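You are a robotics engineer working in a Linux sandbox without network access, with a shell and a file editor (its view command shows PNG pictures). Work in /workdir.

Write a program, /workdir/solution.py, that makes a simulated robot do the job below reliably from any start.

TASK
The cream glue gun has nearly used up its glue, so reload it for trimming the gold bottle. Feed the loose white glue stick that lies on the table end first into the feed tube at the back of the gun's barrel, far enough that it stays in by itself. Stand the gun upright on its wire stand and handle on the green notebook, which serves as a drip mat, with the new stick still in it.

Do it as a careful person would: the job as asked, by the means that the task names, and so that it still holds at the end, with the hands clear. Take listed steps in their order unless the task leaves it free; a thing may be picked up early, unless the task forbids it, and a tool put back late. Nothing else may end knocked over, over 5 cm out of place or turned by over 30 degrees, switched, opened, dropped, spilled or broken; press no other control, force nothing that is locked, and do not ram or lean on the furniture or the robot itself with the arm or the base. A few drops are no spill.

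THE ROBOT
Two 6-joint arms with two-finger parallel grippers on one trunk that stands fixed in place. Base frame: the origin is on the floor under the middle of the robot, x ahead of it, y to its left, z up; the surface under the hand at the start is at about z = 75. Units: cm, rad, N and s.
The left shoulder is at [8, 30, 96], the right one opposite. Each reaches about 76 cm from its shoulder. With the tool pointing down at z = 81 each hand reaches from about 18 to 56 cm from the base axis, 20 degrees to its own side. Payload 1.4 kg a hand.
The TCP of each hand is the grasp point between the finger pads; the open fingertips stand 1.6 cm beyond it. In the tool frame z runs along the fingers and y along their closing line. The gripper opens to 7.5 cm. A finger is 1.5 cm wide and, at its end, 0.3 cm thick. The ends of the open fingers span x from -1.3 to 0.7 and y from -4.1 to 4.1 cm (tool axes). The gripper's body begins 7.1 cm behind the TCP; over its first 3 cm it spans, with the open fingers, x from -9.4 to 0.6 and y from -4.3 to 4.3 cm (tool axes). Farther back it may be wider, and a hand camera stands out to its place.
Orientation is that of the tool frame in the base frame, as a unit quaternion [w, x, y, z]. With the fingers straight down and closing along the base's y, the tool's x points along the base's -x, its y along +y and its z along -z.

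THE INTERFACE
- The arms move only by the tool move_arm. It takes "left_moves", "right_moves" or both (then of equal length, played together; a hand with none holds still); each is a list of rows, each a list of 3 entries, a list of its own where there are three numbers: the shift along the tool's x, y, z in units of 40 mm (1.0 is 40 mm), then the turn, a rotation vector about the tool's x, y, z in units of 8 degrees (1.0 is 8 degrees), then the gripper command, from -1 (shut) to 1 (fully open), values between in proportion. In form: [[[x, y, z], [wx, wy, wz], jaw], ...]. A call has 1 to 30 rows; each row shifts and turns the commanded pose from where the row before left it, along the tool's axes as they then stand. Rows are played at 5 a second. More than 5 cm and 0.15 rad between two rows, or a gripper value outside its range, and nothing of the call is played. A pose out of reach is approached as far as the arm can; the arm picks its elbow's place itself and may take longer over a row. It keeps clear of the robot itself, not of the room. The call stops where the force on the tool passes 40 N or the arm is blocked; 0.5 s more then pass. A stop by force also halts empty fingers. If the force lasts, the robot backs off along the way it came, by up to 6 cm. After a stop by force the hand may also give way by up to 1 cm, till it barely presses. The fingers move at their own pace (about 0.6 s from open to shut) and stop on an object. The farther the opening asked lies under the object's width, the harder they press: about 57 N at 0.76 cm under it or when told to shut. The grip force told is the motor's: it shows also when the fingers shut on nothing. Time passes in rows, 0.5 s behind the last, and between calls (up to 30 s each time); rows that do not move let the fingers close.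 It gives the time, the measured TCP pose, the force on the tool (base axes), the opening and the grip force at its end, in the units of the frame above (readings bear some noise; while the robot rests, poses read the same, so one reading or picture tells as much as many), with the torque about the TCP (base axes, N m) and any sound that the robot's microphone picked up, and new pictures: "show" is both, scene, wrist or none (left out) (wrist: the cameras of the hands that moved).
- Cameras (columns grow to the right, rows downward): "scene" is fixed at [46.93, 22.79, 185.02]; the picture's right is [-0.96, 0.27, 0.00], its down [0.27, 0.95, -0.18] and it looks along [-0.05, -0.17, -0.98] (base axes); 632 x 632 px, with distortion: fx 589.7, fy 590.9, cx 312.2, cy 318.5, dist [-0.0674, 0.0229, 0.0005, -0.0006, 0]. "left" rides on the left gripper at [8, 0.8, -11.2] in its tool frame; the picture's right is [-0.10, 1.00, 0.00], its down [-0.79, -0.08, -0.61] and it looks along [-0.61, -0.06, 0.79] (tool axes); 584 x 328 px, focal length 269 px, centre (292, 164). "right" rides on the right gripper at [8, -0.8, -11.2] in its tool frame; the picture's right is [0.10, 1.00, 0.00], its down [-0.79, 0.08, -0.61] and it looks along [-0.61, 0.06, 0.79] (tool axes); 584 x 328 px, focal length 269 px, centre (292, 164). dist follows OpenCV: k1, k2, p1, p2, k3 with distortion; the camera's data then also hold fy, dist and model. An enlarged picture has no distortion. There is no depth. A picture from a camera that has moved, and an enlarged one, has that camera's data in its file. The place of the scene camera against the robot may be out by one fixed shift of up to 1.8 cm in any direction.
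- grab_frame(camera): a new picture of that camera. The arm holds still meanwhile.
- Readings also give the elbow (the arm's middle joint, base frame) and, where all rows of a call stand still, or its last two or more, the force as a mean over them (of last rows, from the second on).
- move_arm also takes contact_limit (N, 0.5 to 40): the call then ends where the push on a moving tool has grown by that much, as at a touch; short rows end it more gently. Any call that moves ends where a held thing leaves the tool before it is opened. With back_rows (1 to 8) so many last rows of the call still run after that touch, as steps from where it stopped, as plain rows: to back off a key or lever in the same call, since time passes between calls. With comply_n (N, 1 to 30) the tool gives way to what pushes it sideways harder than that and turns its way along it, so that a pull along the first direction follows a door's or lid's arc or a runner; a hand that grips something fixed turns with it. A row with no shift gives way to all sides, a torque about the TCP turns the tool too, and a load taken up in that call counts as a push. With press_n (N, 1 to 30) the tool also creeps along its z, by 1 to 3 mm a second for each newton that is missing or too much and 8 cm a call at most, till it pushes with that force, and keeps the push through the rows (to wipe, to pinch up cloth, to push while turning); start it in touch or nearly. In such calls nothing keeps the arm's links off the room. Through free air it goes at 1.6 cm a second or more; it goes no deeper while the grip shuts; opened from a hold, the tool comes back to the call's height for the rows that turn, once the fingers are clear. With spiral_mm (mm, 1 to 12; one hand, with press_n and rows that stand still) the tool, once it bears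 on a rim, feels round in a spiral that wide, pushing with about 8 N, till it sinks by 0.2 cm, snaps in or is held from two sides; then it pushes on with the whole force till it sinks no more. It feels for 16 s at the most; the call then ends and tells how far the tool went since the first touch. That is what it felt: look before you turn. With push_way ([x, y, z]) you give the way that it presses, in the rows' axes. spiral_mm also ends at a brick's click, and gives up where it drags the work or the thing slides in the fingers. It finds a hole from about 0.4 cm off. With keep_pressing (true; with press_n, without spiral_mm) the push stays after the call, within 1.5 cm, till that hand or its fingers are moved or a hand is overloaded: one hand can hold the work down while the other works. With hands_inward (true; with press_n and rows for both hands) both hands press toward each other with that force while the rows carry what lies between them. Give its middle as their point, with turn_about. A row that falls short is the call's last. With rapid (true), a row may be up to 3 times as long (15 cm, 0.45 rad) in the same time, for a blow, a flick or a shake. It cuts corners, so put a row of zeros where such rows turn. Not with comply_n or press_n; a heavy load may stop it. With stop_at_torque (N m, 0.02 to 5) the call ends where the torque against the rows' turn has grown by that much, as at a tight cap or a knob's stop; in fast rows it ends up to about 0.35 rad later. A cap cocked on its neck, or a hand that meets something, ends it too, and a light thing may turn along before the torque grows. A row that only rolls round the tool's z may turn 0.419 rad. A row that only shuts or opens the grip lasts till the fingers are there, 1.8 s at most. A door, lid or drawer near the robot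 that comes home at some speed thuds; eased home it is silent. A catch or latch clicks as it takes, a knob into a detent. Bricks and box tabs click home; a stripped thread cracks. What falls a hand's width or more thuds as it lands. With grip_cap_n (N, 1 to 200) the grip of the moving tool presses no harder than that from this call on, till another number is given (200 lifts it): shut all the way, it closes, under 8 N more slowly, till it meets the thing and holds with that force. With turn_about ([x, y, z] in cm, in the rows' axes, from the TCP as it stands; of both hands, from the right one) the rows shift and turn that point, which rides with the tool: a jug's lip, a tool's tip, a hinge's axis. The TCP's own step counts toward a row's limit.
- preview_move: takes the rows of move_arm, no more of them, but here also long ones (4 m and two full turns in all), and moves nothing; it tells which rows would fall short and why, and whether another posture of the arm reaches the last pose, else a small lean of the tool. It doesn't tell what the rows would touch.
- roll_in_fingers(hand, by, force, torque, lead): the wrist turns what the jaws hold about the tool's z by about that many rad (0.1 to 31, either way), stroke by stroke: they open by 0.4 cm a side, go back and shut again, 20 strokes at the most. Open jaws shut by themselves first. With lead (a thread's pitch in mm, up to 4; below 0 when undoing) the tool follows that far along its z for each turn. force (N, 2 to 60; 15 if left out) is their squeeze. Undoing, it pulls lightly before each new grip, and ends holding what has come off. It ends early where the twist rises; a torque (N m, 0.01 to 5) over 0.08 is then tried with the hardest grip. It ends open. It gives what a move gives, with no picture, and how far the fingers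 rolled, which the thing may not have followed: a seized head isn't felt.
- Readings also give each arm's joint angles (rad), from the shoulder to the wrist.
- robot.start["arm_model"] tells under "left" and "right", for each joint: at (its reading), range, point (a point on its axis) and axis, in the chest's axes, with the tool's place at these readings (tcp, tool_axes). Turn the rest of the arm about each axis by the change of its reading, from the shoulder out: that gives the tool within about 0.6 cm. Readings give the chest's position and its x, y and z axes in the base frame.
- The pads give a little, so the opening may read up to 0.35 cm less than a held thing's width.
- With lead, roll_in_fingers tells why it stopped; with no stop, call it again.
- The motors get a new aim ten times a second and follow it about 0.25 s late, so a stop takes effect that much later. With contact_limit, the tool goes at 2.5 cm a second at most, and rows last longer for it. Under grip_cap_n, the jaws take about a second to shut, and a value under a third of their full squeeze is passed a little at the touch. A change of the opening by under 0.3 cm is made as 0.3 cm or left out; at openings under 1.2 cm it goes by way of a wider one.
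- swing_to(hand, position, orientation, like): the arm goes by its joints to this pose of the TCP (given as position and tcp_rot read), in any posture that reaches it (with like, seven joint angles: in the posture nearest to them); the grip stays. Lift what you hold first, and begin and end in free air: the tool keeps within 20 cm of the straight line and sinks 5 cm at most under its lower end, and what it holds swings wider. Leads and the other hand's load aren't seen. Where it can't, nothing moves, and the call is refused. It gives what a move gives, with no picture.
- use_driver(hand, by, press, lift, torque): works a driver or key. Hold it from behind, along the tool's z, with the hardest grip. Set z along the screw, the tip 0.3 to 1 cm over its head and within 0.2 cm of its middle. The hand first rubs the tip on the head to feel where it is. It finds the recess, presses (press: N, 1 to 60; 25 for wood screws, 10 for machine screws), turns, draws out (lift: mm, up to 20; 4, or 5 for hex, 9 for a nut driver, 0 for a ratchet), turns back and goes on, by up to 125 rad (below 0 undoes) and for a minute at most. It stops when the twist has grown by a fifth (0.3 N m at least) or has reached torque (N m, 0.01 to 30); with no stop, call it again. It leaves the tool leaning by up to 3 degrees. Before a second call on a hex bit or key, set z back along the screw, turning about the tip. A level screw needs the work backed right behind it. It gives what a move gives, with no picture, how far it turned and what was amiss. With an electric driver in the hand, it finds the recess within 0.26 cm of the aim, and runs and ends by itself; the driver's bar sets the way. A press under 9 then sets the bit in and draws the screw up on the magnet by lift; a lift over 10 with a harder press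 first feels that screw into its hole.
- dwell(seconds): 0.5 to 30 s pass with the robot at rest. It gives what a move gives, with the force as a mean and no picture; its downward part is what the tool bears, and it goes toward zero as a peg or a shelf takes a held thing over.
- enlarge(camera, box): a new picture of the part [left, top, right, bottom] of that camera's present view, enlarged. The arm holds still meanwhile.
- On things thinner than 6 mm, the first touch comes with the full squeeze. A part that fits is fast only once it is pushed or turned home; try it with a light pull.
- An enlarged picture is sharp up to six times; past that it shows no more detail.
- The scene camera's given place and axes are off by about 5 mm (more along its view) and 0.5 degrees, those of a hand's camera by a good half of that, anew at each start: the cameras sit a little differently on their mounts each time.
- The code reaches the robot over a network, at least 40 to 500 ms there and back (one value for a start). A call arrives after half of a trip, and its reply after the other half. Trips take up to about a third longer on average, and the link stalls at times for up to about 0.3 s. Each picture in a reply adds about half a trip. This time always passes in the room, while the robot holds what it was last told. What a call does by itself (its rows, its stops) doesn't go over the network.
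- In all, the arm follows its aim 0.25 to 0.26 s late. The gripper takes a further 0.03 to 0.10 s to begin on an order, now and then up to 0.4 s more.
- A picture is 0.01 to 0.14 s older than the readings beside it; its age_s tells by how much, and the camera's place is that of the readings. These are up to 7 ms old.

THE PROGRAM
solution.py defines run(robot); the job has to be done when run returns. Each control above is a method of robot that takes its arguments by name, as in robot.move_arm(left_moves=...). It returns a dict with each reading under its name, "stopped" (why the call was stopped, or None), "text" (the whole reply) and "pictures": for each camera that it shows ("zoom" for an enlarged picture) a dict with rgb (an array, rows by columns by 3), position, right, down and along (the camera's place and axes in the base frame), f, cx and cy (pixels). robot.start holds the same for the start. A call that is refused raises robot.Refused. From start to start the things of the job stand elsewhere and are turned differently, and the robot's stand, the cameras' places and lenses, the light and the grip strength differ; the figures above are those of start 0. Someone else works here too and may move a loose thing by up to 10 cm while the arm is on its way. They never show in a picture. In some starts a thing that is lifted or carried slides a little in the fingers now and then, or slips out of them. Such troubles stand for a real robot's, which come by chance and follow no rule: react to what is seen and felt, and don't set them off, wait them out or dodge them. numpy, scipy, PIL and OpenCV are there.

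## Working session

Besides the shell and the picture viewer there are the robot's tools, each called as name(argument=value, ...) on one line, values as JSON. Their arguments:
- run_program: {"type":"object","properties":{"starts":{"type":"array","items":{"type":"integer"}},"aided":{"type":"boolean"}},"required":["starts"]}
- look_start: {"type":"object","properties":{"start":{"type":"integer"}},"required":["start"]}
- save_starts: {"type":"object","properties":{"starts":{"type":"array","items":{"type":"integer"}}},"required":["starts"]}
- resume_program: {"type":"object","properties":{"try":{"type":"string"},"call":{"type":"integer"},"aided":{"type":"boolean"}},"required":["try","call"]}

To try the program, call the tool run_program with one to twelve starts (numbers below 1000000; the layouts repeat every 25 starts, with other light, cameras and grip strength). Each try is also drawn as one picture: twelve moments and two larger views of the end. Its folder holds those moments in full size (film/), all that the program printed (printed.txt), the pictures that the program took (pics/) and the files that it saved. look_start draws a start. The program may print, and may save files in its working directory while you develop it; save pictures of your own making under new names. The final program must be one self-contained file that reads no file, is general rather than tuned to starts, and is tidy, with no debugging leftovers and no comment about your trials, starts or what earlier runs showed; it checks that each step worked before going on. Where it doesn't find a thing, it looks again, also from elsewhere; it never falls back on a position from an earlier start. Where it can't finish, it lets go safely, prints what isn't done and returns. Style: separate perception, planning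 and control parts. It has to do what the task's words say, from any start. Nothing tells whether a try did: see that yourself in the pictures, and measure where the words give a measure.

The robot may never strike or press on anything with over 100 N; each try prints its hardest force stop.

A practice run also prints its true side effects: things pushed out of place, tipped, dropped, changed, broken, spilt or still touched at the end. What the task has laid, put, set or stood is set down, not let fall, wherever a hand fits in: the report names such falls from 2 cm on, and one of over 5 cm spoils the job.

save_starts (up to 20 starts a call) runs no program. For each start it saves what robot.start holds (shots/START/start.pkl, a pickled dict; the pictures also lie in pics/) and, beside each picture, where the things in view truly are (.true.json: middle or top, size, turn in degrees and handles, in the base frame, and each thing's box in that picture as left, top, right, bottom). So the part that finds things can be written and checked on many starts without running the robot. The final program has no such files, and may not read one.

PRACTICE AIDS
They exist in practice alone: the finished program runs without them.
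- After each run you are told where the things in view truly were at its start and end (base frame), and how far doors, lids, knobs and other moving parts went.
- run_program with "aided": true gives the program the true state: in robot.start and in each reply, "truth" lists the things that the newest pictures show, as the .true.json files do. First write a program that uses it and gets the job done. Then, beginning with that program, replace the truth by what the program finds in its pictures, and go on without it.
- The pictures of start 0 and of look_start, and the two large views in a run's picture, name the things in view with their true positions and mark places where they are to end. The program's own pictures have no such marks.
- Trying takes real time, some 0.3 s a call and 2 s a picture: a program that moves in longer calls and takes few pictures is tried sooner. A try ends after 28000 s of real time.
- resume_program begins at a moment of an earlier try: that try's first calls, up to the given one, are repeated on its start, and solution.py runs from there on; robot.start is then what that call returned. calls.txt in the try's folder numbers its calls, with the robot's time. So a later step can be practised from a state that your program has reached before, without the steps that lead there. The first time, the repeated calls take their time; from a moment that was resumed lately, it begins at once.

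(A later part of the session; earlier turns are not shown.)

run_program(starts=[0,6], aided=true)

```text
start 0: the program ran to its end; ended at 345 s after 268 calls; force stops 0; side effects: none; picture: runs/011_start0/film.png
truly, at the start (base frame, cm): glue stick middle [50.0, -27.0, 75.5], turned 0.0 degrees; glue gun feed tube top [57.0, -6.2, 84.9], turned 0.0 degrees; glue gun middle [57.0, -7.3, 81.4], turned -90.0 degrees; notebook middle [54.6, 34.2, 75.6], turned 164.0 degrees; glue gun trigger middle [57.0, -8.4, 79.4], slid to -0.0 (shut 0.0, open 1.4); wooden gift tag middle [64.5, -39.0, 75.1], turned -78.0 degrees; red satin ribbon middle [70.0, -26.6, 75.2], its own corners [[58.4, -25.2, 75.0], [58.7, -28.9, 75.0], [81.4, -27.5, 75.7], [81.4, -24.2, 75.1]], 100% lying open; gold rhinestone strip middle [71.4, -20.9, 75.1], its own corners [[60.1, -21.8, 75.1], [60.3, -23.2, 75.1], [82.9, -20.7, 75.1], [82.7, -19.2, 75.1]], 100% lying open; box lid middle [67.5, -51.0, 80.2], turned -84.0 degrees; wire stand middle [57.0, -0.8, 76.0], turned to -0.0 degrees (shut 0.0, open 62.0); gift box middle [67.5, -51.0, 77.6], turned -84.0 degrees; silver rhinestone strip middle [70.2, 8.0, 75.1], its own corners [[59.6, 11.7, 75.1], [59.2, 10.2, 75.1], [81.1, 5.1, 75.1], [81.5, 6.6, 75.1]], 100% lying open; gold rosette middle [77.5, -31.0, 75.4], turned -80.0 degrees; silver rosette middle [80.0, -35.5, 75.4], turned -60.0 degrees; glue stick cup middle [66.5, -63.5, 78.0], turned -90.0 degrees
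truly, at the end (base frame, cm): glue stick middle [57.2, 37.3, 88.7], turned -160.0 degrees; glue gun feed tube top [54.3, 34.2, 86.2], turned 136.0 degrees; glue gun middle [55.0, 35.0, 82.7], turned 46.0 degrees; notebook middle [54.6, 34.2, 75.6], turned 164.0 degrees; heat switch middle [57.8, 35.4, 83.3], slid to 0.0 (shut 0.0, open 0.6); glue gun trigger middle [55.8, 35.8, 80.7], slid to -0.0 (shut 0.0, open 1.4); wire stand middle [50.5, 30.4, 77.3], turned to -0.0 degrees (shut 0.0, open 62.0); box lid middle [67.5, -51.0, 80.2], turned -84.0 degrees; wooden gift tag middle [64.5, -39.0, 75.1], turned -78.0 degrees
truly, parts that move: glue gun trigger slides from 0 (shut) to 14 (open) mm: -0 at the start, -0 to -0 on the way, -0 at the end; wire stand turns from 0 (shut) to 62 (open) degrees: -0 at the start, -0 to 0.5 on the way, -0 at the end; heat switch slides from 0 (shut) to 6 (open) mm: 0 at the start, 0 to 0 on the way, 0 at the end; dial turns from 0 (shut) to 355 (open) degrees: 0 at the start, 0 to 0 on the way, 0 at the end
the stick does not enter the feed tube

start 6: the program ran to its end; ended at 119 s after 107 calls; force stops 0; side effects: none; picture: runs/011_start6/film.png
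truly, at the start (base frame, cm): glue stick middle [55.0, -27.0, 75.5], turned 0.0 degrees; glue gun feed tube top [62.0, -6.2, 84.9], turned 0.0 degrees; glue gun middle [62.0, -7.3, 81.4], turned -90.0 degrees; notebook middle [60.3, 31.1, 75.6], turned 91.0 degrees; heat switch middle [60.3, -9.5, 82.0], slid to 0.0 (shut 0.0, open 0.6); glue gun trigger middle [62.0, -8.4, 79.4], slid to -0.0 (shut 0.0, open 1.4); wooden gift tag middle [69.5, -39.0, 75.1], turned -78.0 degrees; red satin ribbon middle [75.0, -26.6, 75.2], its own corners [[63.4, -25.2, 75.0], [63.7, -28.9, 75.0], [86.4, -27.5, 75.7], [86.4, -24.2, 75.1]], 100% lying open; wire stand middle [62.0, -0.8, 76.0], turned to -0.0 degrees (shut 0.0, open 62.0); box lid middle [72.5, -51.0, 80.2], turned -84.0 degrees; gold rhinestone strip middle [76.4, -20.9, 75.1], its own corners [[65.1, -21.8, 75.1], [65.3, -23.2, 75.1], [87.9, -20.7, 75.1], [87.7, -19.2, 75.1]], 100% lying open; gift box middle [72.5, -51.0, 77.6], turned -84.0 degrees; silver rhinestone strip middle [75.2, 8.0, 75.1], its own corners [[64.6, 11.7, 75.1], [64.2, 10.2, 75.1], [86.1, 5.1, 75.1], [86.5, 6.6, 75.1]], 100% lying open; gold rosette middle [82.5, -31.0, 75.4], turned -80.0 degrees
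truly, at the end (base frame, cm): glue stick middle [63.6, 29.7, 88.7], turned 89.0 degrees; glue gun feed tube top [59.9, 31.8, 86.2], turned 61.0 degrees; glue gun middle [60.8, 31.2, 82.7], turned -29.0 degrees; notebook middle [60.3, 31.1, 75.6], turned 91.0 degrees; wire stand middle [55.2, 34.4, 77.3], turned to -0.0 degrees (shut 0.0, open 62.0); heat switch middle [62.0, 28.7, 83.3], slid to 0.0 (shut 0.0, open 0.6); glue gun trigger middle [61.9, 30.7, 80.7], slid to -0.0 (shut 0.0, open 1.4)
truly, parts that move: heat switch slides from 0 (shut) to 6 (open) mm: 0 at the start, 0 to 0 on the way, 0 at the end; glue gun trigger slides from 0 (shut) to 14 (open) mm: -0 at the start, -0 to -0 on the way, -0 at the end; wire stand turns from 0 (shut) to 62 (open) degrees: -0 at the start, -0 to 0.4 on the way, -0 at the end; dial turns from 0 (shut) to 355 (open) degrees: 0 at the start, 0 to 0 on the way, 0 at the end
```

```bash
cd /workdir; for s in 0 6; do echo == $s; grep -v 'gauge False' runs/011_start$s/log.txt | cut -c1-130 | head -75; done
```

```text
== 0
[5] gun_at 0.67 0.95
[10] gun_ahead 0.56 [-0.13  1.07  0.11] [-0.99  0.76 -1.39]
[14] gun_ahead 0.58 [-0.17  0.84 -0.48] [ 1.45  0.57 -1.98]
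[20] held_gun 0.85 [57.24 -8.53 81.41] 0.46 0.4 [-0.22 -0.33] ([57.0, -7.3, 81.4], 0.0, 0)
[23] held_gun 0.86 [56.96 -8.53 81.42] 2.73 0.36 [-0.27 -0.24] ([56.7, -7.3, 81.4], 2.0, 0)
[25] stick_at scene 0.99 [ 50.28 -28.47  75.55] 0.23
[25] rod 0.3223896 1.0 [0. 0.]
[25] grasp 0.23 0.0 [0.88 0.   0.47]
[29] stick_at right 0.99 [ 49.61 -26.92  75.53] 1.38
[29] rod 0.28219223 1.0 [0. 0.]
[33] stick_at right 0.99 [ 49.67 -26.76  75.52] 1.56
[33] rod 0.2593994 1.0 [0. 0.]
[38] stick_at right 0.99 [ 49.75 -26.71  75.48] 1.61
[38] rod 0.2605915 1.0 [0. 0.]
[38] down -0.27 0.09 0.1
[41] held_gun 0.84 [56.9  -8.51 81.43] 2.61 0.36 [-0.34 -0.13] ([56.7, -7.2, 81.4], 2.0, 0)
[47] gauge True [0.83, 0.94, 0.96, 0.9, 0.73]
[47] tip [-3.68 -3.34  1.57] [ 4.21 -0.24  3.6 ] [ 0.87 -0.    0.49]
[51] tip [ 0.17 -1.73  0.31] 0.28
[54] tip [-0.14 -0.63 -0.16] 0.42
[55] dab [ 0.03 -0.01 -0.  ]
[58] entered? [ 0.    0.17 -0.01]
[63] dab [ 0.3  -0.01 -0.06]
[64] dab [0.34 0.   0.14]
[65] dab [0.12 0.01 0.09]
[66] dab [ 0.11  0.08 -0.26]
[67] dab [-0.06  0.05  0.08]
[68] dab [ 0.03  0.14 -0.03]
[71] entered? [-0.04  0.14 -0.03]
[76] dab [ 0.03  0.08 -0.01]
[79] entered? [-0.01  0.1  -0.03]
[84] dab [-0.06  0.02 -0.25]
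[85] dab [0.05 0.06 0.09]
[86] dab [0.14 0.11 0.05]
[87] dab [-0.02  0.07 -0.  ]
[90] entered? [-0.07  0.15 -0.  ]
[95] dab [0.02 0.05 0.01]
[98] entered? [-0.04  0.13  0.02]
[103] dab [-0.05  0.02  0.12]
[104] dab [-0.03 -0.03  0.01]
[107] entered? [-0.08  0.13  0.  ]
[112] dab [-0.05 -0.03 -0.07]
[115] entered? [-0.04  0.06 -0.02]
[120] dab [ 0.06  0.08 -0.08]
[123] entered? [-0.    0.09 -0.04]
[128] dab [-0.03  0.04  0.05]
[131] entered? [-0.05  0.09 -0.01]
[136] dab [0.05 0.06 0.06]
[139] entered? [-0.    0.14 -0.01]
[144] dab [-0.05 -0.03 -0.23]
[145] dab [-0.04  0.08 -0.01]
[148] entered? [-0.05  0.09 -0.04]
[153] dab [ 0.13 -0.04  0.18]
[154] dab [0.12 0.   0.08]
[155] dab [-0.06  0.01 -0.1 ]
[156] dab [-0.1   0.05  0.  ]
[163] TROUBLE the stick does not enter the feed tube
[165] stick_at scene 0.98 [ 50.56 -28.64  75.55] 0.25
[165] rod 0.34337044 1.0 [0. 0.]
[165] grasp 0.25 0.0 [0.88 0.   0.47]
[169] stick_at right 0.99 [ 49.88 -26.89  75.5 ] 1.67
[169] rod 0.28715134 1.0 [0. 0.]
[173] stick_at right 0.99 [ 49.96 -26.89  75.54] 1.64
[173] rod 0.26435852 1.0 [0. 0.]
[176] stick_at right 0.99 [ 49.97 -26.91  75.53] 1.62
[176] rod 0.12788773 1.0 [0. 0.]
[176] down -0.13 0.12 0.1
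[179] held_gun 0.85 [56.21 -8.98 81.43] 1.88 1.04 [-1.02 -0.23] ([56.0, -7.7, 81.4], 2.0, 1)
[186] gauge True [0.83, 0.95, 0.96, 0.88, 0.75]
[186] tip [-3.77 -3.39  1.43] [ 4.29 -0.23  3.52] [ 0.88 -0.01  0.48]
[190] tip [ 0.35 -2.    0.7 ] 0.44
[193] tip [-0.1  -0.74 -0.08] 0.5
[194] dab [ 0.06 -0.03 -0.12]
[195] dab [-0.05  0.03  0.  ]
[198] entered? [-0.03  0.09 -0.02]
== 6
[5] gun_at 0.59 0.96
[10] gun_ahead 0.54 [ 1.23 -0.83 -0.89] [ 2.1  -1.49 -1.47]
[14] gun_ahead 0.46 [ 1.39 -1.   -0.7 ] [ 1.65 -1.38 -1.33]
[17] held_gun 0.79 [60.86 -6.62 81.38] -0.79 0.61 [0.25 0.56] ([62.0, -7.3, 81.4], 0.0, 0)
[20] held_gun 0.78 [60.83 -6.95 81.42] 10.99 9.47 [-9.29  1.58] ([61.9, -7.6, 81.6], 12.0, 10)
[22] held_gun 0.81 [59.83 -7.07 81.44] 11.36 0.33 [0.32 0.04] ([61.0, -7.7, 81.5], 12.0, 1)
[24] stick_at scene 0.85 [ 53.65 -26.32  75.55] -0.23
[24] rod 0.7561207 0.84444445 [0. 0.]
[24] grasp -0.23 0.0 [0.88 0.   0.47]
[29] stick_at right 0.99 [ 55.17 -26.9   74.69] 1.65
[29] rod 0.32644272 1.0 [0. 0.]
[32] stick_at right 0.99 [ 54.94 -27.02  74.53] 1.7
[32] rod 0.3276825 1.0 [0. 0.]
[36] stick_at right 0.99 [ 55.   -26.89  74.37] 1.78
[36] rod 0.3437519 1.0 [0. 0.]
[36] down 0.16 -0.04 1.44
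[39] held_gun 0.79 [59.84 -7.05 81.4 ] 11.57 0.5 [0.41 0.29] ([61.0, -7.7, 81.4], 12.0, 0)
[45] gauge True [0.64, 0.99, 0.74, 0.6, 0.7]
[45] tip [-4.36 -1.2   1.37] [3.66 0.09 4.7 ] [0.88 0.01 0.47]
[49] tip [ 0.19 -1.61  0.76] 0.43
[52] tip [ 0.01 -0.68 -0.08] 0.16
[53] dab [ 0.09  0.04 -0.01]
[56] entered? [-0.02  0.38  0.01]
[58] push 4.0 0.11 0.25 0.99
[60] push 6.0 0.43 0.49 0.99
[62] push 8.0 1.48 1.46 0.99
[64] push 8.0 2.36 2.34 0.99
[66] push 8.0 3.23 3.21 0.99
[68] push 8.0 3.85 3.83 0.99
[70] push 8.0 3.96 3.94 0.99
[78] held_gun 0.69 [59.58 -7.12 81.46] 11.02 1.08 [0.8  0.72] ([60.8, -7.8, 81.4], 12.0, 0)
[79] stick_depth 0.68 4.02
[84] book_at 0.53 [58.88 32.64 76.3 ] 90.49 0.99393594
[84] stand [61.71 31.16 76.3 ] 62.49 2.26 0.76
[89] held_gun 0.68 [58.63 32.41 89.32] 65.76 8.76 [-0.3   8.72] ([59.5, 31.3, 89.6], 66.0, 8)
[91] held_gun 0.68 [59.49 32.4  85.79] 63.05 0.92 [0.51 0.77] ([60.3, 31.2, 86.2], 63.0, 0)
[92] book_at 0.33 [58.88 32.33 76.3 ] 91.04 0.9787117
[93] lower [-0.03  0.08  2.49] [ 1.17  0.77 -1.54]
[94] lower [ 0.03 -0.04  1.9 ] [ 1.62  0.64 -1.01]
[95] lower [-0.05  0.06  1.2 ] [ 2.25  0.09 -1.09]
[96] lower [-0.03 -0.12  0.43] [ 2.26 -0.2  -0.53]
[97] lower [-0.02 -0.06 -0.26] [ 2.85  0.12 -0.79]
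[98] lower [ 0.27 -0.03 -0.2 ] [ 4.89  0.82 -2.63]
[99] held_gun 0.66 [59.8  32.33 82.86] 62.25 1.43 [ 0.83 -1.16] ([60.8, 31.3, 83.0], 62.0, 2)
[100] book_at 0.35 [58.88 32.45 76.3 ] 91.58 0.9739792
[107] gun_at 0.63 0.39
[107] final None
```

```bash
cd /workdir && ls && wc -l src/*.py && cat dev/mk.sh
```

```text
dev
pics
runs
shots
solution.py
src
start0
  109 src/a_geometry.py
   94 src/b_shapes.py
  248 src/c_track.py
  134 src/d1_find.py
  137 src/d2_feed.py
   87 src/e_arm.py
  103 src/f_plan.py
  156 src/g_control.py
  342 src/h_job.py
 1410 total
#!/bin/bash
cd /workdir; cat src/*.py dev/spy.py "$@" > solution.py; echo "run=_wrap(run)" >> solution.py; python3 -c "import solution"
```

```bash
cd /workdir && cat src/a_geometry.py src/b_shapes.py
```

```text
"""Reload the glue gun and stand it on the notebook.

The right hand picks up the loose stick and feeds it into the gun under the eyes of two
cameras. The left hand then lifts the gun, cord and all, and stands it on the notebook.
Units are cm, rad and N. Parts: geometry, shapes, perception, planning, control, the job.
"""
from copy import copy
from dataclasses import dataclass
from itertools import product

import cv2
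import numpy as np
from scipy import ndimage
from scipy.spatial import ConvexHull
from scipy.spatial.transform import Rotation

TABLE_Z = 75.0
DEG = np.pi / 180
EX, EY, EZ = np.eye(3)


class Trouble(Exception):
    """A step of the job did not work."""


# ======================================================================================
# Geometry
# ======================================================================================

def unit(v):
    v = np.asarray(v, float)
    return v / np.linalg.norm(v, axis=-1, keepdims=True)


def turn(vector):
    """The rotation matrix of a rotation vector."""
    return cv2.Rodrigues(np.asarray(vector, float))[0]


def turn_vector(matrix):
    return Rotation.from_matrix(matrix).as_rotvec()


def turn_between(a, b):
    """The smallest rotation vector that takes direction a to direction b."""
    axis = np.cross(a, b)
    size = np.linalg.norm(axis)
    return axis / size * np.arctan2(size, a @ b) if size > 1e-9 else np.zeros(3)


def axes_from(z, x):
    """Right-handed axes with this z, and with x as near to the given one as can be."""
    z = unit(z)
    x = unit(x - z * (z @ x))
    return np.column_stack([x, np.cross(z, x), z])


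def wrapped(angle, period=2 * np.pi):
    return (angle + period / 2) % period - period / 2


class Pose:
    """A place p and axes R (as columns)."""

    def __init__(self, p, R=np.eye(3)):
        self.p = np.array(p, float)
        self.R = np.array(R, float)

    @classmethod
    def level(cls, x, y, z, yaw):
        return cls([x, y, z], turn(EZ * yaw))

    def __call__(self, points):
        return np.asarray(points, float) @ self.R.T + self.p

    def __matmul__(self, other):
        return Pose(self(other.p), self.R @ other.R)

    def inverse(self):
        return Pose(-self.R.T @ self.p, self.R.T)

    def shifted(self, shift):
        return Pose(self.p + shift, self.R)

    def turned(self, vector, about=None):
        about = self.p if about is None else about
        rotation = turn(vector)
        return Pose(about + rotation @ (self.p - about), rotation @ self.R)

    def toward(self, other, share):
        return Pose(self.p + share * (other.p - self.p),
                    turn(share * turn_vector(other.R @ self.R.T)) @ self.R)

    def distance(self, other):
        return np.linalg.norm(self.p - other.p)

    def angle(self, other):
        return np.linalg.norm(turn_vector(other.R @ self.R.T))

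    @property
    def yaw(self):
        """How far the y axis is turned about the vertical."""
        return np.arctan2(-self.R[0, 1], self.R[1, 1])

    @property
    def tilt(self):
        return np.arccos(np.clip(self.R[2, 2], -1, 1))


# ======================================================================================
# Shapes of the things of the job
# ======================================================================================

class Part:
    """A convex piece of a thing, all of one colour. One without a colour only hides others."""

    def __init__(self, colour, points):
        hull = ConvexHull(np.vstack(points))
        self.colour = colour
        self.points = hull.points[hull.vertices]
        self.faces = np.unique(hull.equations.round(4), axis=0)

    def hides(self, eye, points, grown=0.0):
        """For each point, whether this part lies on the way from the eye to it."""
        normals, offsets = self.faces[:, :3], self.faces[:, 3] - grown
        height = normals @ eye + offsets
        slope = (points - eye) @ normals.T
        crossing = -height / np.where(np.abs(slope) < 1e-9, 1e-9, slope)
        enters = np.where(slope < -1e-9, crossing, 0.0).max(axis=1)
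        leaves = np.where(slope >= -1e-9, crossing, 1.0).min(axis=1)
        return enters < np.minimum(leaves, 1.0)

    def clearance(self, points):
        """A lower bound on the distance of the nearest of these points."""
        return (points @ self.faces[:, :3].T + self.faces[:, 3]).max(axis=1).min()


def ring(centre, axis, radius, count=32):
    angles = np.arange(count) * 2 * np.pi / count
    return centre + radius * (np.outer(np.cos(angles), EX)
                              + np.outer(np.sin(angles), np.cross(EX, unit(axis))))


def rib(top_y, top_z, low_y, low_z, half_width, squareness):
    """A rounded cross-section of the gun's housing between two points of its profile."""
    angles = np.arange(24) * np.pi / 12
    across, up = (np.sign(v) * np.abs(v) ** squareness for v in (np.cos(angles), np.sin(angles)))
    top, low = np.array([0, top_y, top_z]), np.array([0, low_y, low_z])
    return (top + low) / 2 + np.outer(across, EX * half_width) + np.outer(up, (top - low) / 2)


# The gun's own axes, as it stands: y toward the nozzle, z up, the origin under the tube's mouth.
TUBE = Pose([0.0, 0.0, 11.96], turn(-31 * DEG * EX))      # at the mouth, with y down the bore
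MOUTH, BORE = TUBE.p, TUBE.R[:, 1]
BORE_DEPTH = 4.0
NOZZLE = MOUTH + 16.6 * BORE
GUN_HOLD = np.array([0.0, 4.6, 9.0])      # on the barrel, clear of trigger, switch and stand
GUN_ENDS = np.array([[0.0, -9.6, 0.8], MOUTH, NOZZLE])
FEET = np.array([[-2.7, 8.75, 0], [2.7, 8.75, 0], [-1.0, -5.6, 0], [1.0, -5.6, 0]])
COLLAR = Part("black", [ring(MOUTH, BORE, 1.01), ring(MOUTH + 0.48 * BORE, turn(0.17 * EX) @ BORE, 1.05)])
BARREL = Part("cream", [rib(*section, 0.51) for section in (
    (0.85, 12.5, 0.05, 10.85, 1.07), (2.05, 13.06, 0.45, 9.65, 1.67), (4.8, 11.25, 2.8, 7.95, 1.8),
    (8.0, 9.9, 5.7, 6.2, 1.62), (11.25, 7.9, 8.75, 3.95, 1.5), (12.5, 6.2, 10.4, 2.85, 1.42),
    (12.9, 5.35, 11.8, 3.55, 1.08))])
HANDLE = Part("cream", [rib(*section, 0.42) for section in (
    (-7.95, 2.5, -5.65, 0.15, 1.14), (-7.8, 2.97, -5.15, 0.17, 1.48), (-4.27, 6.6, -2.0, 3.3, 1.53),
    (1.35, 10.9, 3.25, 7.8, 1.5))])
NOZZLE_SLEEVE = Part("black", [ring(MOUTH + 14.65 * BORE, BORE, 0.9), ring(MOUTH + 16.1 * BORE, BORE, 0.45)])
CORD_SLEEVE = Part("black", [ring([0, -7.5, 1.15], [0, 1, 0.2], 0.5), ring([0, -9.6, 0.75], [0, 1, 0.2], 0.36)])
TRIGGER = Part("black", [(x, y, z) for x in (-0.6, 0.6)
                         for y, z in ((-1.2, 3.9), (0, 2.8), (1.5, 2.2), (2.7, 2.15), (3.2, 6.6), (1.5, 6.2))])
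STAND_BAR = Part("black", [(x, y, z) for x in (-2.5, 2.5) for y in (8.65, 8.85) for z in (0.02, 0.22)])
GUN = [COLLAR, BARREL, HANDLE, NOZZLE_SLEEVE, CORD_SLEEVE, TRIGGER, STAND_BAR]

# The stick's own axes: y along it, toward the end that goes in first.
STICK_HALF, STICK_RADIUS = 5.0, 0.55
STICK_TIP = EY * STICK_HALF
STICK = [Part("white", [ring(end * STICK_TIP, EY, STICK_RADIUS) for end in (-1, 1)])]


def fed_stick(depth):
    """What stands out of the gun of a stick that is fed in so far, in the gun's axes."""
    return Part("white", [ring(MOUTH + s * BORE, BORE, STICK_RADIUS) for s in (0, depth - 2 * STICK_HALF)])


# The notebook's own axes: y along it, the origin in the middle of its cover.
BOOK_HALF = np.array([7.3, 10.5])
BOOK_HEIGHT = 1.3
BOOK = [Part("green", [(x * BOOK_HALF[0], y * BOOK_HALF[1], z) for x in (-1, 1) for y in (-1, 1) for z in (-0.1, 0)])]


def gripper_points(opening):
    """Points on the fingers and the body of a gripper, in the tool's axes."""
    half = opening / 2
    edges = [np.linspace([tip, side * (half + 0.4), 1.6], [root, side * (half + 2.2), -7.0], 7)
             for side in (-1, 1) for tip, root in ((0.7, 0.0), (-1.3, -7.5))]
    body = [(x, y, z) for x in np.linspace(-9.4, 0.6, 6) for y in np.linspace(-4.5, 4.5, 5) for z in (-7.1, -10, -13)]
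    return np.vstack([*edges, body])


CAMERA_POINTS = np.array([(x, y, z) for x in (3, 6, 10) for y in (-2.5, 0, 2.5) for z in (-13, -10)])
```

```bash
cd /workdir && cat src/g_control.py src/h_job.py
```

```text
# ======================================================================================
# Control: hands and cameras
# ======================================================================================

class Hand:
    """One arm, moved to poses in the base frame."""

    FULL_GAP = 7.5
    STIFFNESS = np.array([8000.0, 8000, 8000, 1000, 1000, 1000])       # of the joints, N cm a rad
    FRICTION_PLAY = np.array([3.0, 12.0, 7.0, 7.0, 7.0, 4.5]) / 1000   # lead that a joint needs to move

    def __init__(self, robot, side):
        self.robot, self.side = robot, side
        self.reading = robot.start
        chest = Pose(robot.start["chest position"], np.array(robot.start["chest axes"]).T)
        self.model = ArmModel(robot.start["arm_model"][side], chest)
        self.home = self.aim = self.pose
        self.last_way = np.zeros(6)     # which way each joint was last told to turn
        self.opening = self.gap if robot.start[side + "_grip_force"] < 5 else 0.0

    @property
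    def pose(self):
        w, x, y, z = self.reading[self.side + "_tcp_rot"]
        return Pose(self.reading[self.side + "_position"], Rotation.from_quat([x, y, z, w]).as_matrix())

    @property
    def gap(self):
        return self.reading[self.side + "_finger_gap"]

    @property
    def holding(self):
        return self.opening == 0 and self.gap > 0.5

    @property
    def push(self):
        """The force that the joints' springs put on the tool, friction included."""
        joints = self.model.inverse(self.pose)
        torques = self.STIFFNESS * (self.model.inverse(self.aim) - joints)
        return np.linalg.lstsq(self.model.jacobian(joints, self.pose.p).T, torques, rcond=None)[0][:3]

    def follow(self, poses, step=2.5, rest=0):
        """Command the tool through these poses, `step` cm a row. Tells whether all rows were played."""
        aims = []
        for pose in poses:
            start = aims[-1] if aims else self.aim
            count = max(1, int(np.ceil(max(start.distance(pose) / step, start.angle(pose) / min(0.13, 0.05 * step)))))
            aims += [start.toward(pose, (i + 1) / count) for i in range(count)]
        aims += [aims[-1]] * rest
        return all(self._play(aims[i:i + 30]) for i in range(0, len(aims), 30))

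    def _play(self, aims):
        jaw = float(np.clip(2 * self.opening / self.FULL_GAP - 1, -1, 1))
        changes = [a.inverse() @ b for a, b in zip([self.aim] + aims, aims)]
        rows = [[(c.p / 4).tolist(), (turn_vector(c.R) / (8 * DEG)).tolist(), jaw] for c in changes]
        before = self.model.inverse(self.aim)
        self.reading = self.robot.move_arm(**{self.side + "_moves": rows})
        change = self.model.inverse(aims[-1]) - before
        self.last_way = np.where(np.abs(change) > 0.002, np.sign(change), self.last_way)
        played = not self.reading["stopped"] and "out of reach" not in self.reading["text"]
        self.aim = aims[-1] if played else self.pose
        return played

    def move(self, goal, step=2.5, rest=0):
        return self.follow(self.model.route(self.aim, goal), step, rest)

    def rise(self, height, step=2.5):
        return self.move(self.model.in_reach(self.aim.shifted(EZ * height)), step)

    def set_opening(self, opening):
        self.opening = opening
        return self.follow([self.aim], rest=2)

    def nudge(self, goal):
        """One step toward a near pose, with the lead that the joints' friction takes."""
        joints = self.model.inverse(self.pose)
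        change, lead = self.model.inverse(goal) - joints, self.model.inverse(self.aim) - joints
        way = np.sign(change) * (np.abs(change) > 0.002)
        lead += change + 0.8 * self.FRICTION_PLAY * way * (way != self.last_way)
        return self.follow([self.model.forward(self.model.limited(joints + lead))[0]], 1.0)

    def settle(self, goal, tolerance=0.2, tries=4):
        """Work off what friction and load leave between the tool and its goal."""
        for _ in range(tries):
            if goal.distance(self.pose) < tolerance and goal.angle(self.pose) < 1.5 * DEG:
                return
            self.nudge(goal)

    def press(self, aim, force, point=(0, 0, 0)):
        """Lead the joints on from `aim` by as much as it takes to put this force on `point` (tool axes)."""
        joints = self.model.inverse(aim)
        lead = self.model.jacobian(joints, aim(point))[:3].T @ force / self.STIFFNESS
        return self.follow([self.model.forward(self.model.limited(joints + lead))[0]], 0.35, rest=1)

    def trimmed(self, shift, point, way):
        """The aim with `point` shifted; across `way` only by the joints that slide in a stroke along it."""
        joints = self.model.inverse(self.aim)
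        slopes = self.model.jacobian(joints, self.aim(point))
        rates = np.abs(np.linalg.lstsq(slopes, [*way, 0, 0, 0], rcond=None)[0])
        ease = np.minimum(1.5 * rates / self.FRICTION_PLAY, 1) ** 2 / np.linalg.norm(slopes[:3], axis=0).clip(15)
        eased, ahead = slopes[:3] * ease, way * (shift @ way)
        change = ease * np.linalg.solve(eased.T @ eased + 0.01 * np.eye(6), eased.T @ (shift - ahead))
        return self.model.forward(joints + change)[0].shifted(ahead)

    def stroke(self, aim, way, run_up=1.5):
        """Draw back and come to `aim` along `way` with the joints sliding.

        Friction then leaves the tool about the same distance off its aim each time.
        """
        joints = self.model.inverse(aim.shifted(-run_up * way))
        slack = np.clip(2 * (joints - self.model.inverse(aim)), -2 * self.FRICTION_PLAY, 2 * self.FRICTION_PLAY)
        drawn = self.model.forward(joints + slack)[0]
        return self.follow([drawn, drawn] + [aim.shifted(-back * way) for back in np.linspace(run_up, 0, 7)], 1.5)


class Cameras:
    """Takes pictures, whole or enlarged round given points."""

    def __init__(self, robot, hands):
        self.robot = robot
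        self.hands = {hand.side: hand for hand in hands}
        self.lenses = {name: self.whole(name) for name in ("scene", *self.hands)}
        self.mounts = {side: hand.pose.inverse() @ self.lenses[side].pose for side, hand in self.hands.items()}

    def whole(self, name):
        return Picture(self.robot.grab_frame(camera=name)["pictures"][name])

    def viewpoints(self):
        """Names of cameras to look with, one after the other; the free hands move in between."""
        yield "scene"
        free = [hand for hand in self.hands.values() if not hand.holding]
        for place in (0, 1):
            for hand in free:
                hand.rise(max(0.0, TABLE_Z + 20 - hand.pose.p[2]))
                hand.move(lookout(hand.model, hand.home, place))
            yield "scene"
        for hand in free:
            for place in (1, 2, 3):
                hand.move(lookout(hand.model, hand.home, place))
                yield hand.side
            hand.move(lookout(hand.model, hand.home, 0))

    def close_up(self, name, points, border):
        """An enlarged picture that shows these points with `border` cm round them."""
        lens = self.lenses[name]
        if name in self.hands:
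            lens.pose = self.hands[name].pose @ self.mounts[name]
        points = np.atleast_2d(points)
        pixels, room = lens.project(points), border * lens.scale(points)[:, None]
        low = np.clip((pixels - room).min(axis=0), 0, lens.size)
        high = np.clip((pixels + room).max(axis=0), 0, lens.size)
        size = lens.size * np.clip(((high - low) / lens.size).max(), 1 / 6, 1)
        corner = np.clip((low + high - size) / 2, 0, lens.size - size)
        box = [int(round(v)) for v in (*corner, *(corner + size))]
        return Picture(self.robot.enlarge(camera=name, box=box)["pictures"]["zoom"])


# ======================================================================================
# The job
# ======================================================================================

def need(result, problem):
    if result is None or result is False:
        raise Trouble(problem)
    return result


class StickHand:
    """The work of the hand that feeds the stick."""

    OPENING = 3.0
    MOST_PUSH = 32.0

    def __init__(self, hand, eyes):
        self.hand, self.eyes = hand, eyes
        self.held = None        # the stick in the tool's axes
        self.picked_at = None   # the tool's pose where it took the stick
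        self.gauge = None

    def check_hold(self):
        if not 0.6 < self.hand.gap < 1.4:
            raise Trouble("the glue stick is not in the fingers")

    def pick(self, gun):
        """Take the stick off the table, looking at it again on the way down."""
        hand = self.hand
        stick = self.eyes.find_stick()
        grasp = plan_stick_grasp(hand.model, stick, gun, self.OPENING)
        say('grasp',grasp.heading/DEG,grasp.roll/DEG,grasp.held.R[:,1])
        hand.opening = self.OPENING
        hand.move(hand.model.in_reach(grasp.tool(stick).shifted(14 * EZ)))
        for height in (5.0, 2.5):
            above = grasp.tool(stick).shifted(EZ * height)
            hand.move(above)
            hand.settle(above, tolerance=0.3)
            stick = need(self.eyes.stick_at(stick, hand.side), "the glue stick is not where it was")
        tool = grasp.tool(stick)
        hand.settle(tool.shifted(1.5 * EZ))
        hand.follow([hand.aim.shifted(EZ * (tool.p[2] - 1.3 - hand.aim.p[2]))], 0.8, rest=1)
        stick = need(self.eyes.stick_at(stick, hand.side), "the glue stick is not where it was")
        aside, along, _ = stick.R.T @ (hand.pose(grasp.held.p) - stick.p)
        say('down',aside,along,_)
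        if abs(aside) > 0.9 or abs(along) > 1.2:
            raise Trouble("the fingers came down beside the glue stick's middle")
        hand.set_opening(0)
        self.held, self.picked_at = grasp.held, hand.pose
        self.check_hold()
        hand.rise(5)
        self.check_hold()

    def line_up(self, gun):
        """Bring the stick in line with the bore, its tip just short of the mouth."""
        hand = self.hand
        gauge = self.gauge = FeedGauge(self.eyes.cameras, hand, gun, self.held)
        roll = plan_feed_roll(hand.model, gauge.tube, self.held)
        aside = turn(EY * roll) @ EZ
        waiting = feed_pose(gauge.tube, self.held, roll, 8 * aside - 3 * EY)
        hand.rise(max(0.0, waiting.p[2] - hand.aim.p[2] - 3))
        hand.move(waiting)
        self.check_hold()
        for away, back in ((4.5, 1.8), (4.0, 2.8), (5.5, 1.0), (3.5, 2.0)):
            beside_mouth = feed_pose(gauge.tube, self.held, roll, away * aside - back * EY)
            hand.move(beside_mouth)
            hand.settle(beside_mouth, tolerance=0.4)
            self.check_hold()
            if gauge.measure():
                break
        else:
            raise Trouble("the stick and the feed tube can't be made out together")
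        say('tip',gauge.tip,gauge.held(STICK_TIP),gauge.held.R[:,1])
        hand.follow([feed_pose(gauge.tube, gauge.held, roll, away * aside - 2.5 * EY) for away in (3, 0)], 1.5)
        hand.stroke(feed_pose(gauge.tube, gauge.held, roll, -1.2 * EY), gauge.tube.R[:, 1])
        for _ in range(7):
            seen = gauge.measure()
            goal = feed_pose(gauge.tube, gauge.held, roll, -0.7 * EY)
            slant = np.linalg.norm(turn_between(hand.pose.R @ gauge.held.R[:, 1], gauge.tube.R[:, 1]))
            say('tip',gauge.tip,slant/DEG)
            if seen and np.linalg.norm(gauge.tip + 0.7 * EY) < 0.35 and slant < 2 * DEG:
                return
            hand.stroke(goal @ hand.pose.inverse() @ hand.aim, gauge.tube.R[:, 1])
            self.check_hold()
        raise Trouble("the stick does not line up with the feed tube")

    def enter(self):
        """Dab the tip at the mouth until it is in: the bore leaves only a millimetre of play."""
        hand, gauge = self.hand, self.gauge
        gain = np.array([0.6, 1.0, 0.6])
        for _ in range(25):
            point, way = gauge.held(STICK_TIP), gauge.tube.R[:, 1]
            hand.stroke(hand.trimmed(gauge.tube.R @ (gain * (0.1 * EY - gauge.tip)), point, way), way)
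            self.check_hold()
            gain = np.full(3, 0.45)
            aside, deep, up = gauge.tip
            say('dab',gauge.tip)
            if np.hypot(aside, up) > 0.1 or deep < -0.05:
                continue
            resting = hand.aim
            hand.press(resting, 3.5 * way, point)
            seen = gauge.measure()
            aside, deep, up = gauge.tip
            say('entered?',gauge.tip)
            if seen and deep > 0.17 and np.hypot(aside, up) < 0.22:
                return resting
            hand.follow([resting.shifted(-1.5 * way)], 0.8)
            hand.stroke(resting.shifted(-0.8 * way), way)
            gauge.measure()
            gain[1] = 1.0
        raise Trouble("the stick does not enter the feed tube")

    def push_home(self, resting, brace, depth=0.1):
        """Push along the bore, no harder than it takes, while `brace` holds the gun against it."""
        hand = self.hand
        point, way = self.gauge.held(STICK_TIP), self.gauge.tube.R[:, 1]
        start = hand.pose(point)
        force, travel = 4.0, 0.0
        for _ in range(30):
            brace(-force * way)
            hand.press(resting.shifted(way * travel), force * way, point)
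            progress = (hand.pose(point) - start) @ way - travel
            travel += progress
            reached = depth + travel - 0.04 * force     # the arm's links bend under the push
            say('push',force,travel,reached,hand.gap)
            if reached > BORE_DEPTH - 0.1 or (reached > BORE_DEPTH - 0.7 and progress < 0.15) or not hand.holding:
                break
            if progress < 0.6:
                force += 2.0
            if force > self.MOST_PUSH:
                break
        for share in (0.5, 0.0):
            hand.press(hand.pose, share * force * way, point)
            brace(-share * force * way)

    def leave_stick(self):
        """Open the fingers and draw them off the stick sideways."""
        hand = self.hand
        hand.set_opening(self.OPENING)
        clear = hand.aim.shifted(-4 * hand.aim.R[:, 2])
        hand.follow([clear], 1.0)
        hand.move(clear.shifted(-4 * clear.R[:, 2] - 7 * self.gauge.tube.R[:, 1]))

    def retire(self):
        """Lay the stick back if it is still held, and take the hand out of the way."""
        hand = self.hand
        if hand.holding and self.picked_at is not None:
            if self.gauge is not None:
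                hand.follow([hand.pose.shifted(-5 * self.gauge.tube.R[:, 1])], 1.0)
            for height, step in ((14, 2.5), (2, 2.0), (-1, 0.6)):
                if hand.pose.p[2] > self.picked_at.p[2] + height - 4:
                    hand.move(hand.model.in_reach(self.picked_at.shifted(EZ * height)), step)
        hand.set_opening(self.OPENING)
        self.gauge = None
        hand.rise(max(0.0, TABLE_Z + 17 - hand.pose.p[2]))
        hand.move(lookout(hand.model, hand.home, 0))


class GunHand:
    """The work of the hand that holds and carries the gun."""

    CARRY_HEIGHT = 22.0     # lifts the cord clear of what it lies on

    def __init__(self, hand, eyes):
        self.hand, self.eyes = hand, eyes
        self.gun = None         # as the scene camera last saw it
        self.seen_from = None   # the tool's pose at that time
        self.resting = None     # the aim at which the hand just holds the standing gun
        self.extras = [Part(None, gun_grip()(gripper_points(3.6)))]

    def check_hold(self):
        if not (self.hand.holding and 2.6 < self.hand.gap < 4.4):
            raise Trouble("the glue gun is not in the fingers")

    @property
    def expected(self):
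        """Where the held gun should be by now."""
        now, then = self.hand.pose, self.seen_from
        return self.gun.turned(turn_vector(now.R @ then.R.T), self.gun(GUN_HOLD)).shifted(now.p - then.p)

    def tool_for(self, gun):
        """The tool's pose that puts the held gun there."""
        return self.seen_from.turned(turn_vector(gun.R @ self.gun.R.T)).shifted(gun(GUN_HOLD) - self.gun(GUN_HOLD))

    def sight(self, ground=None):
        """See how the gun lies in the hand; `ground` is the height of what it stands on, if it does."""
        expected = self.expected
        if ground is not None:
            expected = expected.shifted(EZ * (ground - expected(FEET)[:, 2].min()))
        self.gun = need(self.eyes.held_gun(expected, self.extras), "the glue gun can't be made out in the hand")
        self.seen_from = self.hand.pose
        return self.gun

    def take(self, gun):
        """Grip the standing gun by its barrel, without lifting it."""
        hand, seen = self.hand, gun
        swing = plan_gun_swing(hand.model, gun)
        hand.opening = hand.FULL_GAP
        hand.rise(max(0.0, TABLE_Z + 19 - hand.pose.p[2]))
        hand.move(hand.model.in_reach((gun @ gun_grip(swing)).shifted(gun.R @ [0, 12, 8])))
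        for back in (12, 6):
            before = (seen @ gun_grip(swing)).shifted(gun.R @ [0, back, back / 4])
            hand.move(before)
            hand.settle(before, tolerance=0.4)
            ahead = need(self.eyes.gun_ahead(hand.side, seen, gun), "the glue gun is not where it was")
            seen = gun.shifted(ahead(GUN_HOLD) - gun(GUN_HOLD))
            swing = plan_gun_swing(hand.model, seen)
        hand.move(seen @ gun_grip(swing), 1.5)
        hand.settle(seen @ gun_grip(swing))
        self.gun, self.seen_from = gun, hand.pose
        if self.sight(TABLE_Z).distance(gun) > 1.5:
            raise Trouble("the glue gun is not where it was")
        hand.set_opening(4.4)
        hand.set_opening(0)
        self.check_hold()
        self.gun = gun.turned(EZ * swing, gun(GUN_HOLD))
        self.straighten(TABLE_Z)
        self.resting = hand.aim

    def straighten(self, ground):
        """Turn the hand until the gun, which stands at this height, is upright."""
        for _ in range(3):
            gun = self.sight(ground)
            if gun.tilt < 3 * DEG:
                return
            upright = gun.turned(turn_between(gun.R[:, 2], EZ), gun(FEET.mean(axis=0)))
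            self.hand.nudge(self.tool_for(upright.shifted(EZ * (ground - upright.p[2]))))
        self.sight(ground)

    def brace(self, force):
        """Hold against a push; the table takes its downward part and some of the rest."""
        self.hand.press(self.resting, 0.6 * force * [1, 1, 0])

    def carry_to(self, stand):
        """Lift the gun high and bring it over its new place."""
        hand = self.hand
        top = TABLE_Z + GUN_HOLD[2] + self.CARRY_HEIGHT
        for share in (0.4, 1.0):
            hand.rise(share * max(0.0, top - hand.aim.p[2]), 2.0)
            self.check_hold()
        hand.move(hand.model.in_reach(self.tool_for(stand).shifted(EZ * self.CARRY_HEIGHT)), 2.0)
        self.check_hold()
        hand.move(hand.model.in_reach(self.tool_for(stand).shifted(EZ * 9)), 2.0)
        self.check_hold()

    def hover(self, stand, height):
        """Hold the gun upright this high over its place, however it hangs in the fingers."""
        goal = stand.shifted(EZ * height)
        for _ in range(4):
            gun = self.sight()
            if gun.angle(goal) < 3 * DEG and np.linalg.norm(gun(FEET) - goal(FEET), axis=1).max() < 0.8:
                return
            self.hand.settle(self.tool_for(goal), tolerance=0.3, tries=3)
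            self.check_hold()

    def lower(self, stand):
        """Let the gun down until what is under it bears it."""
        hand, tool = self.hand, self.tool_for(stand)
        for _ in range(20):
            height = hand.pose.p[2]
            hand.nudge(Pose([*tool.p[:2], height - 0.7], tool.R))
            self.check_hold()
            say('lower',hand.pose.p-tool.p,hand.push)
            if hand.push[2] < -2.5 and height - hand.pose.p[2] < 0.3:
                break
        if not -3.5 < hand.pose.p[2] - tool.p[2] < 3.0:
            raise Trouble("the gun did not come to stand at the height of its place")
        self.straighten(stand.p[2])

    def let_go(self):
        """Take the strain off the standing gun, open the fingers and lift them off it."""
        hand = self.hand
        hand.press(hand.pose, -1.5 * EZ)
        for opening in (hand.gap + 0.6, hand.FULL_GAP):
            hand.set_opening(min(opening, hand.FULL_GAP))
        hand.move(hand.model.in_reach(hand.aim.shifted(8 * EZ - 3 * hand.aim.R[:, 2])), 1.2)
        hand.rise(6)
        hand.move(lookout(hand.model, hand.home, 0))


class Job:
    """The steps in their order, each checked and tried again if need be."""

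    FIRM_DEPTH = 3.0

    def __init__(self, robot):
        self.hands = [Hand(robot, "left"), Hand(robot, "right")]
        self.eyes = Eyes(Cameras(robot, self.hands))
        self.holder, self.feeder = GunHand(self.hands[0], self.eyes), StickHand(self.hands[1], self.eyes)
        self.depth = None

    def hold_gun(self):
        try:
            self.holder.take(self.eyes.find_gun())
        except Trouble:
            self.holder.let_go()
            raise

    def feed_stick(self):
        holder, feeder = self.holder, self.feeder
        try:
            feeder.pick(holder.gun)
            feeder.line_up(holder.sight(TABLE_Z))
            feeder.push_home(feeder.enter(), holder.brace, 0.3)
            feeder.leave_stick()
            self.depth = need(self.eyes.stick_depth(holder.sight(TABLE_Z)), "the stick did not stay in the tube")
            if self.depth < self.FIRM_DEPTH:
                raise Trouble("the stick is not far enough in the tube")
            holder.extras.append(fed_stick(self.depth))
        finally:
            feeder.retire()

    def stand_gun(self):
        holder = self.holder
        book = self.eyes.find_book()
        stand = plan_stand(holder.hand.model, book, holder.gun.yaw)
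        say('stand',stand.p,stand.yaw/DEG,room_on_book(book,stand(FEET)),room_on_book(book,stand(NOZZLE)))
        holder.carry_to(stand)
        holder.hover(stand, 3.0)
        need(self.eyes.book_at(book), "the notebook is not where it was")
        holder.lower(stand)
        book = need(self.eyes.book_at(book), "the notebook is not where it was")
        if room_on_book(book, holder.gun(FEET)) < 0.4 or holder.gun.tilt > 7 * DEG:
            raise Trouble("the gun does not stand squarely on the notebook")
        holder.let_go()
        gun = self.eyes.gun_at(Pose.level(*holder.gun.p[:2], book.p[2], holder.gun.yaw))
        say('final',gun and (room_on_book(book, gun(FEET)),room_on_book(book, gun(NOZZLE)),self.eyes.stick_depth(gun)))

    def run(self):
        for step in (self.hold_gun, self.feed_stick, self.stand_gun):
            for attempt in range(4):
                try:
                    step()
                    break
                except Trouble as trouble:
                    print(trouble); say('TROUBLE',trouble)
            else:
                return


def run(robot):
    Job(robot).run()
```

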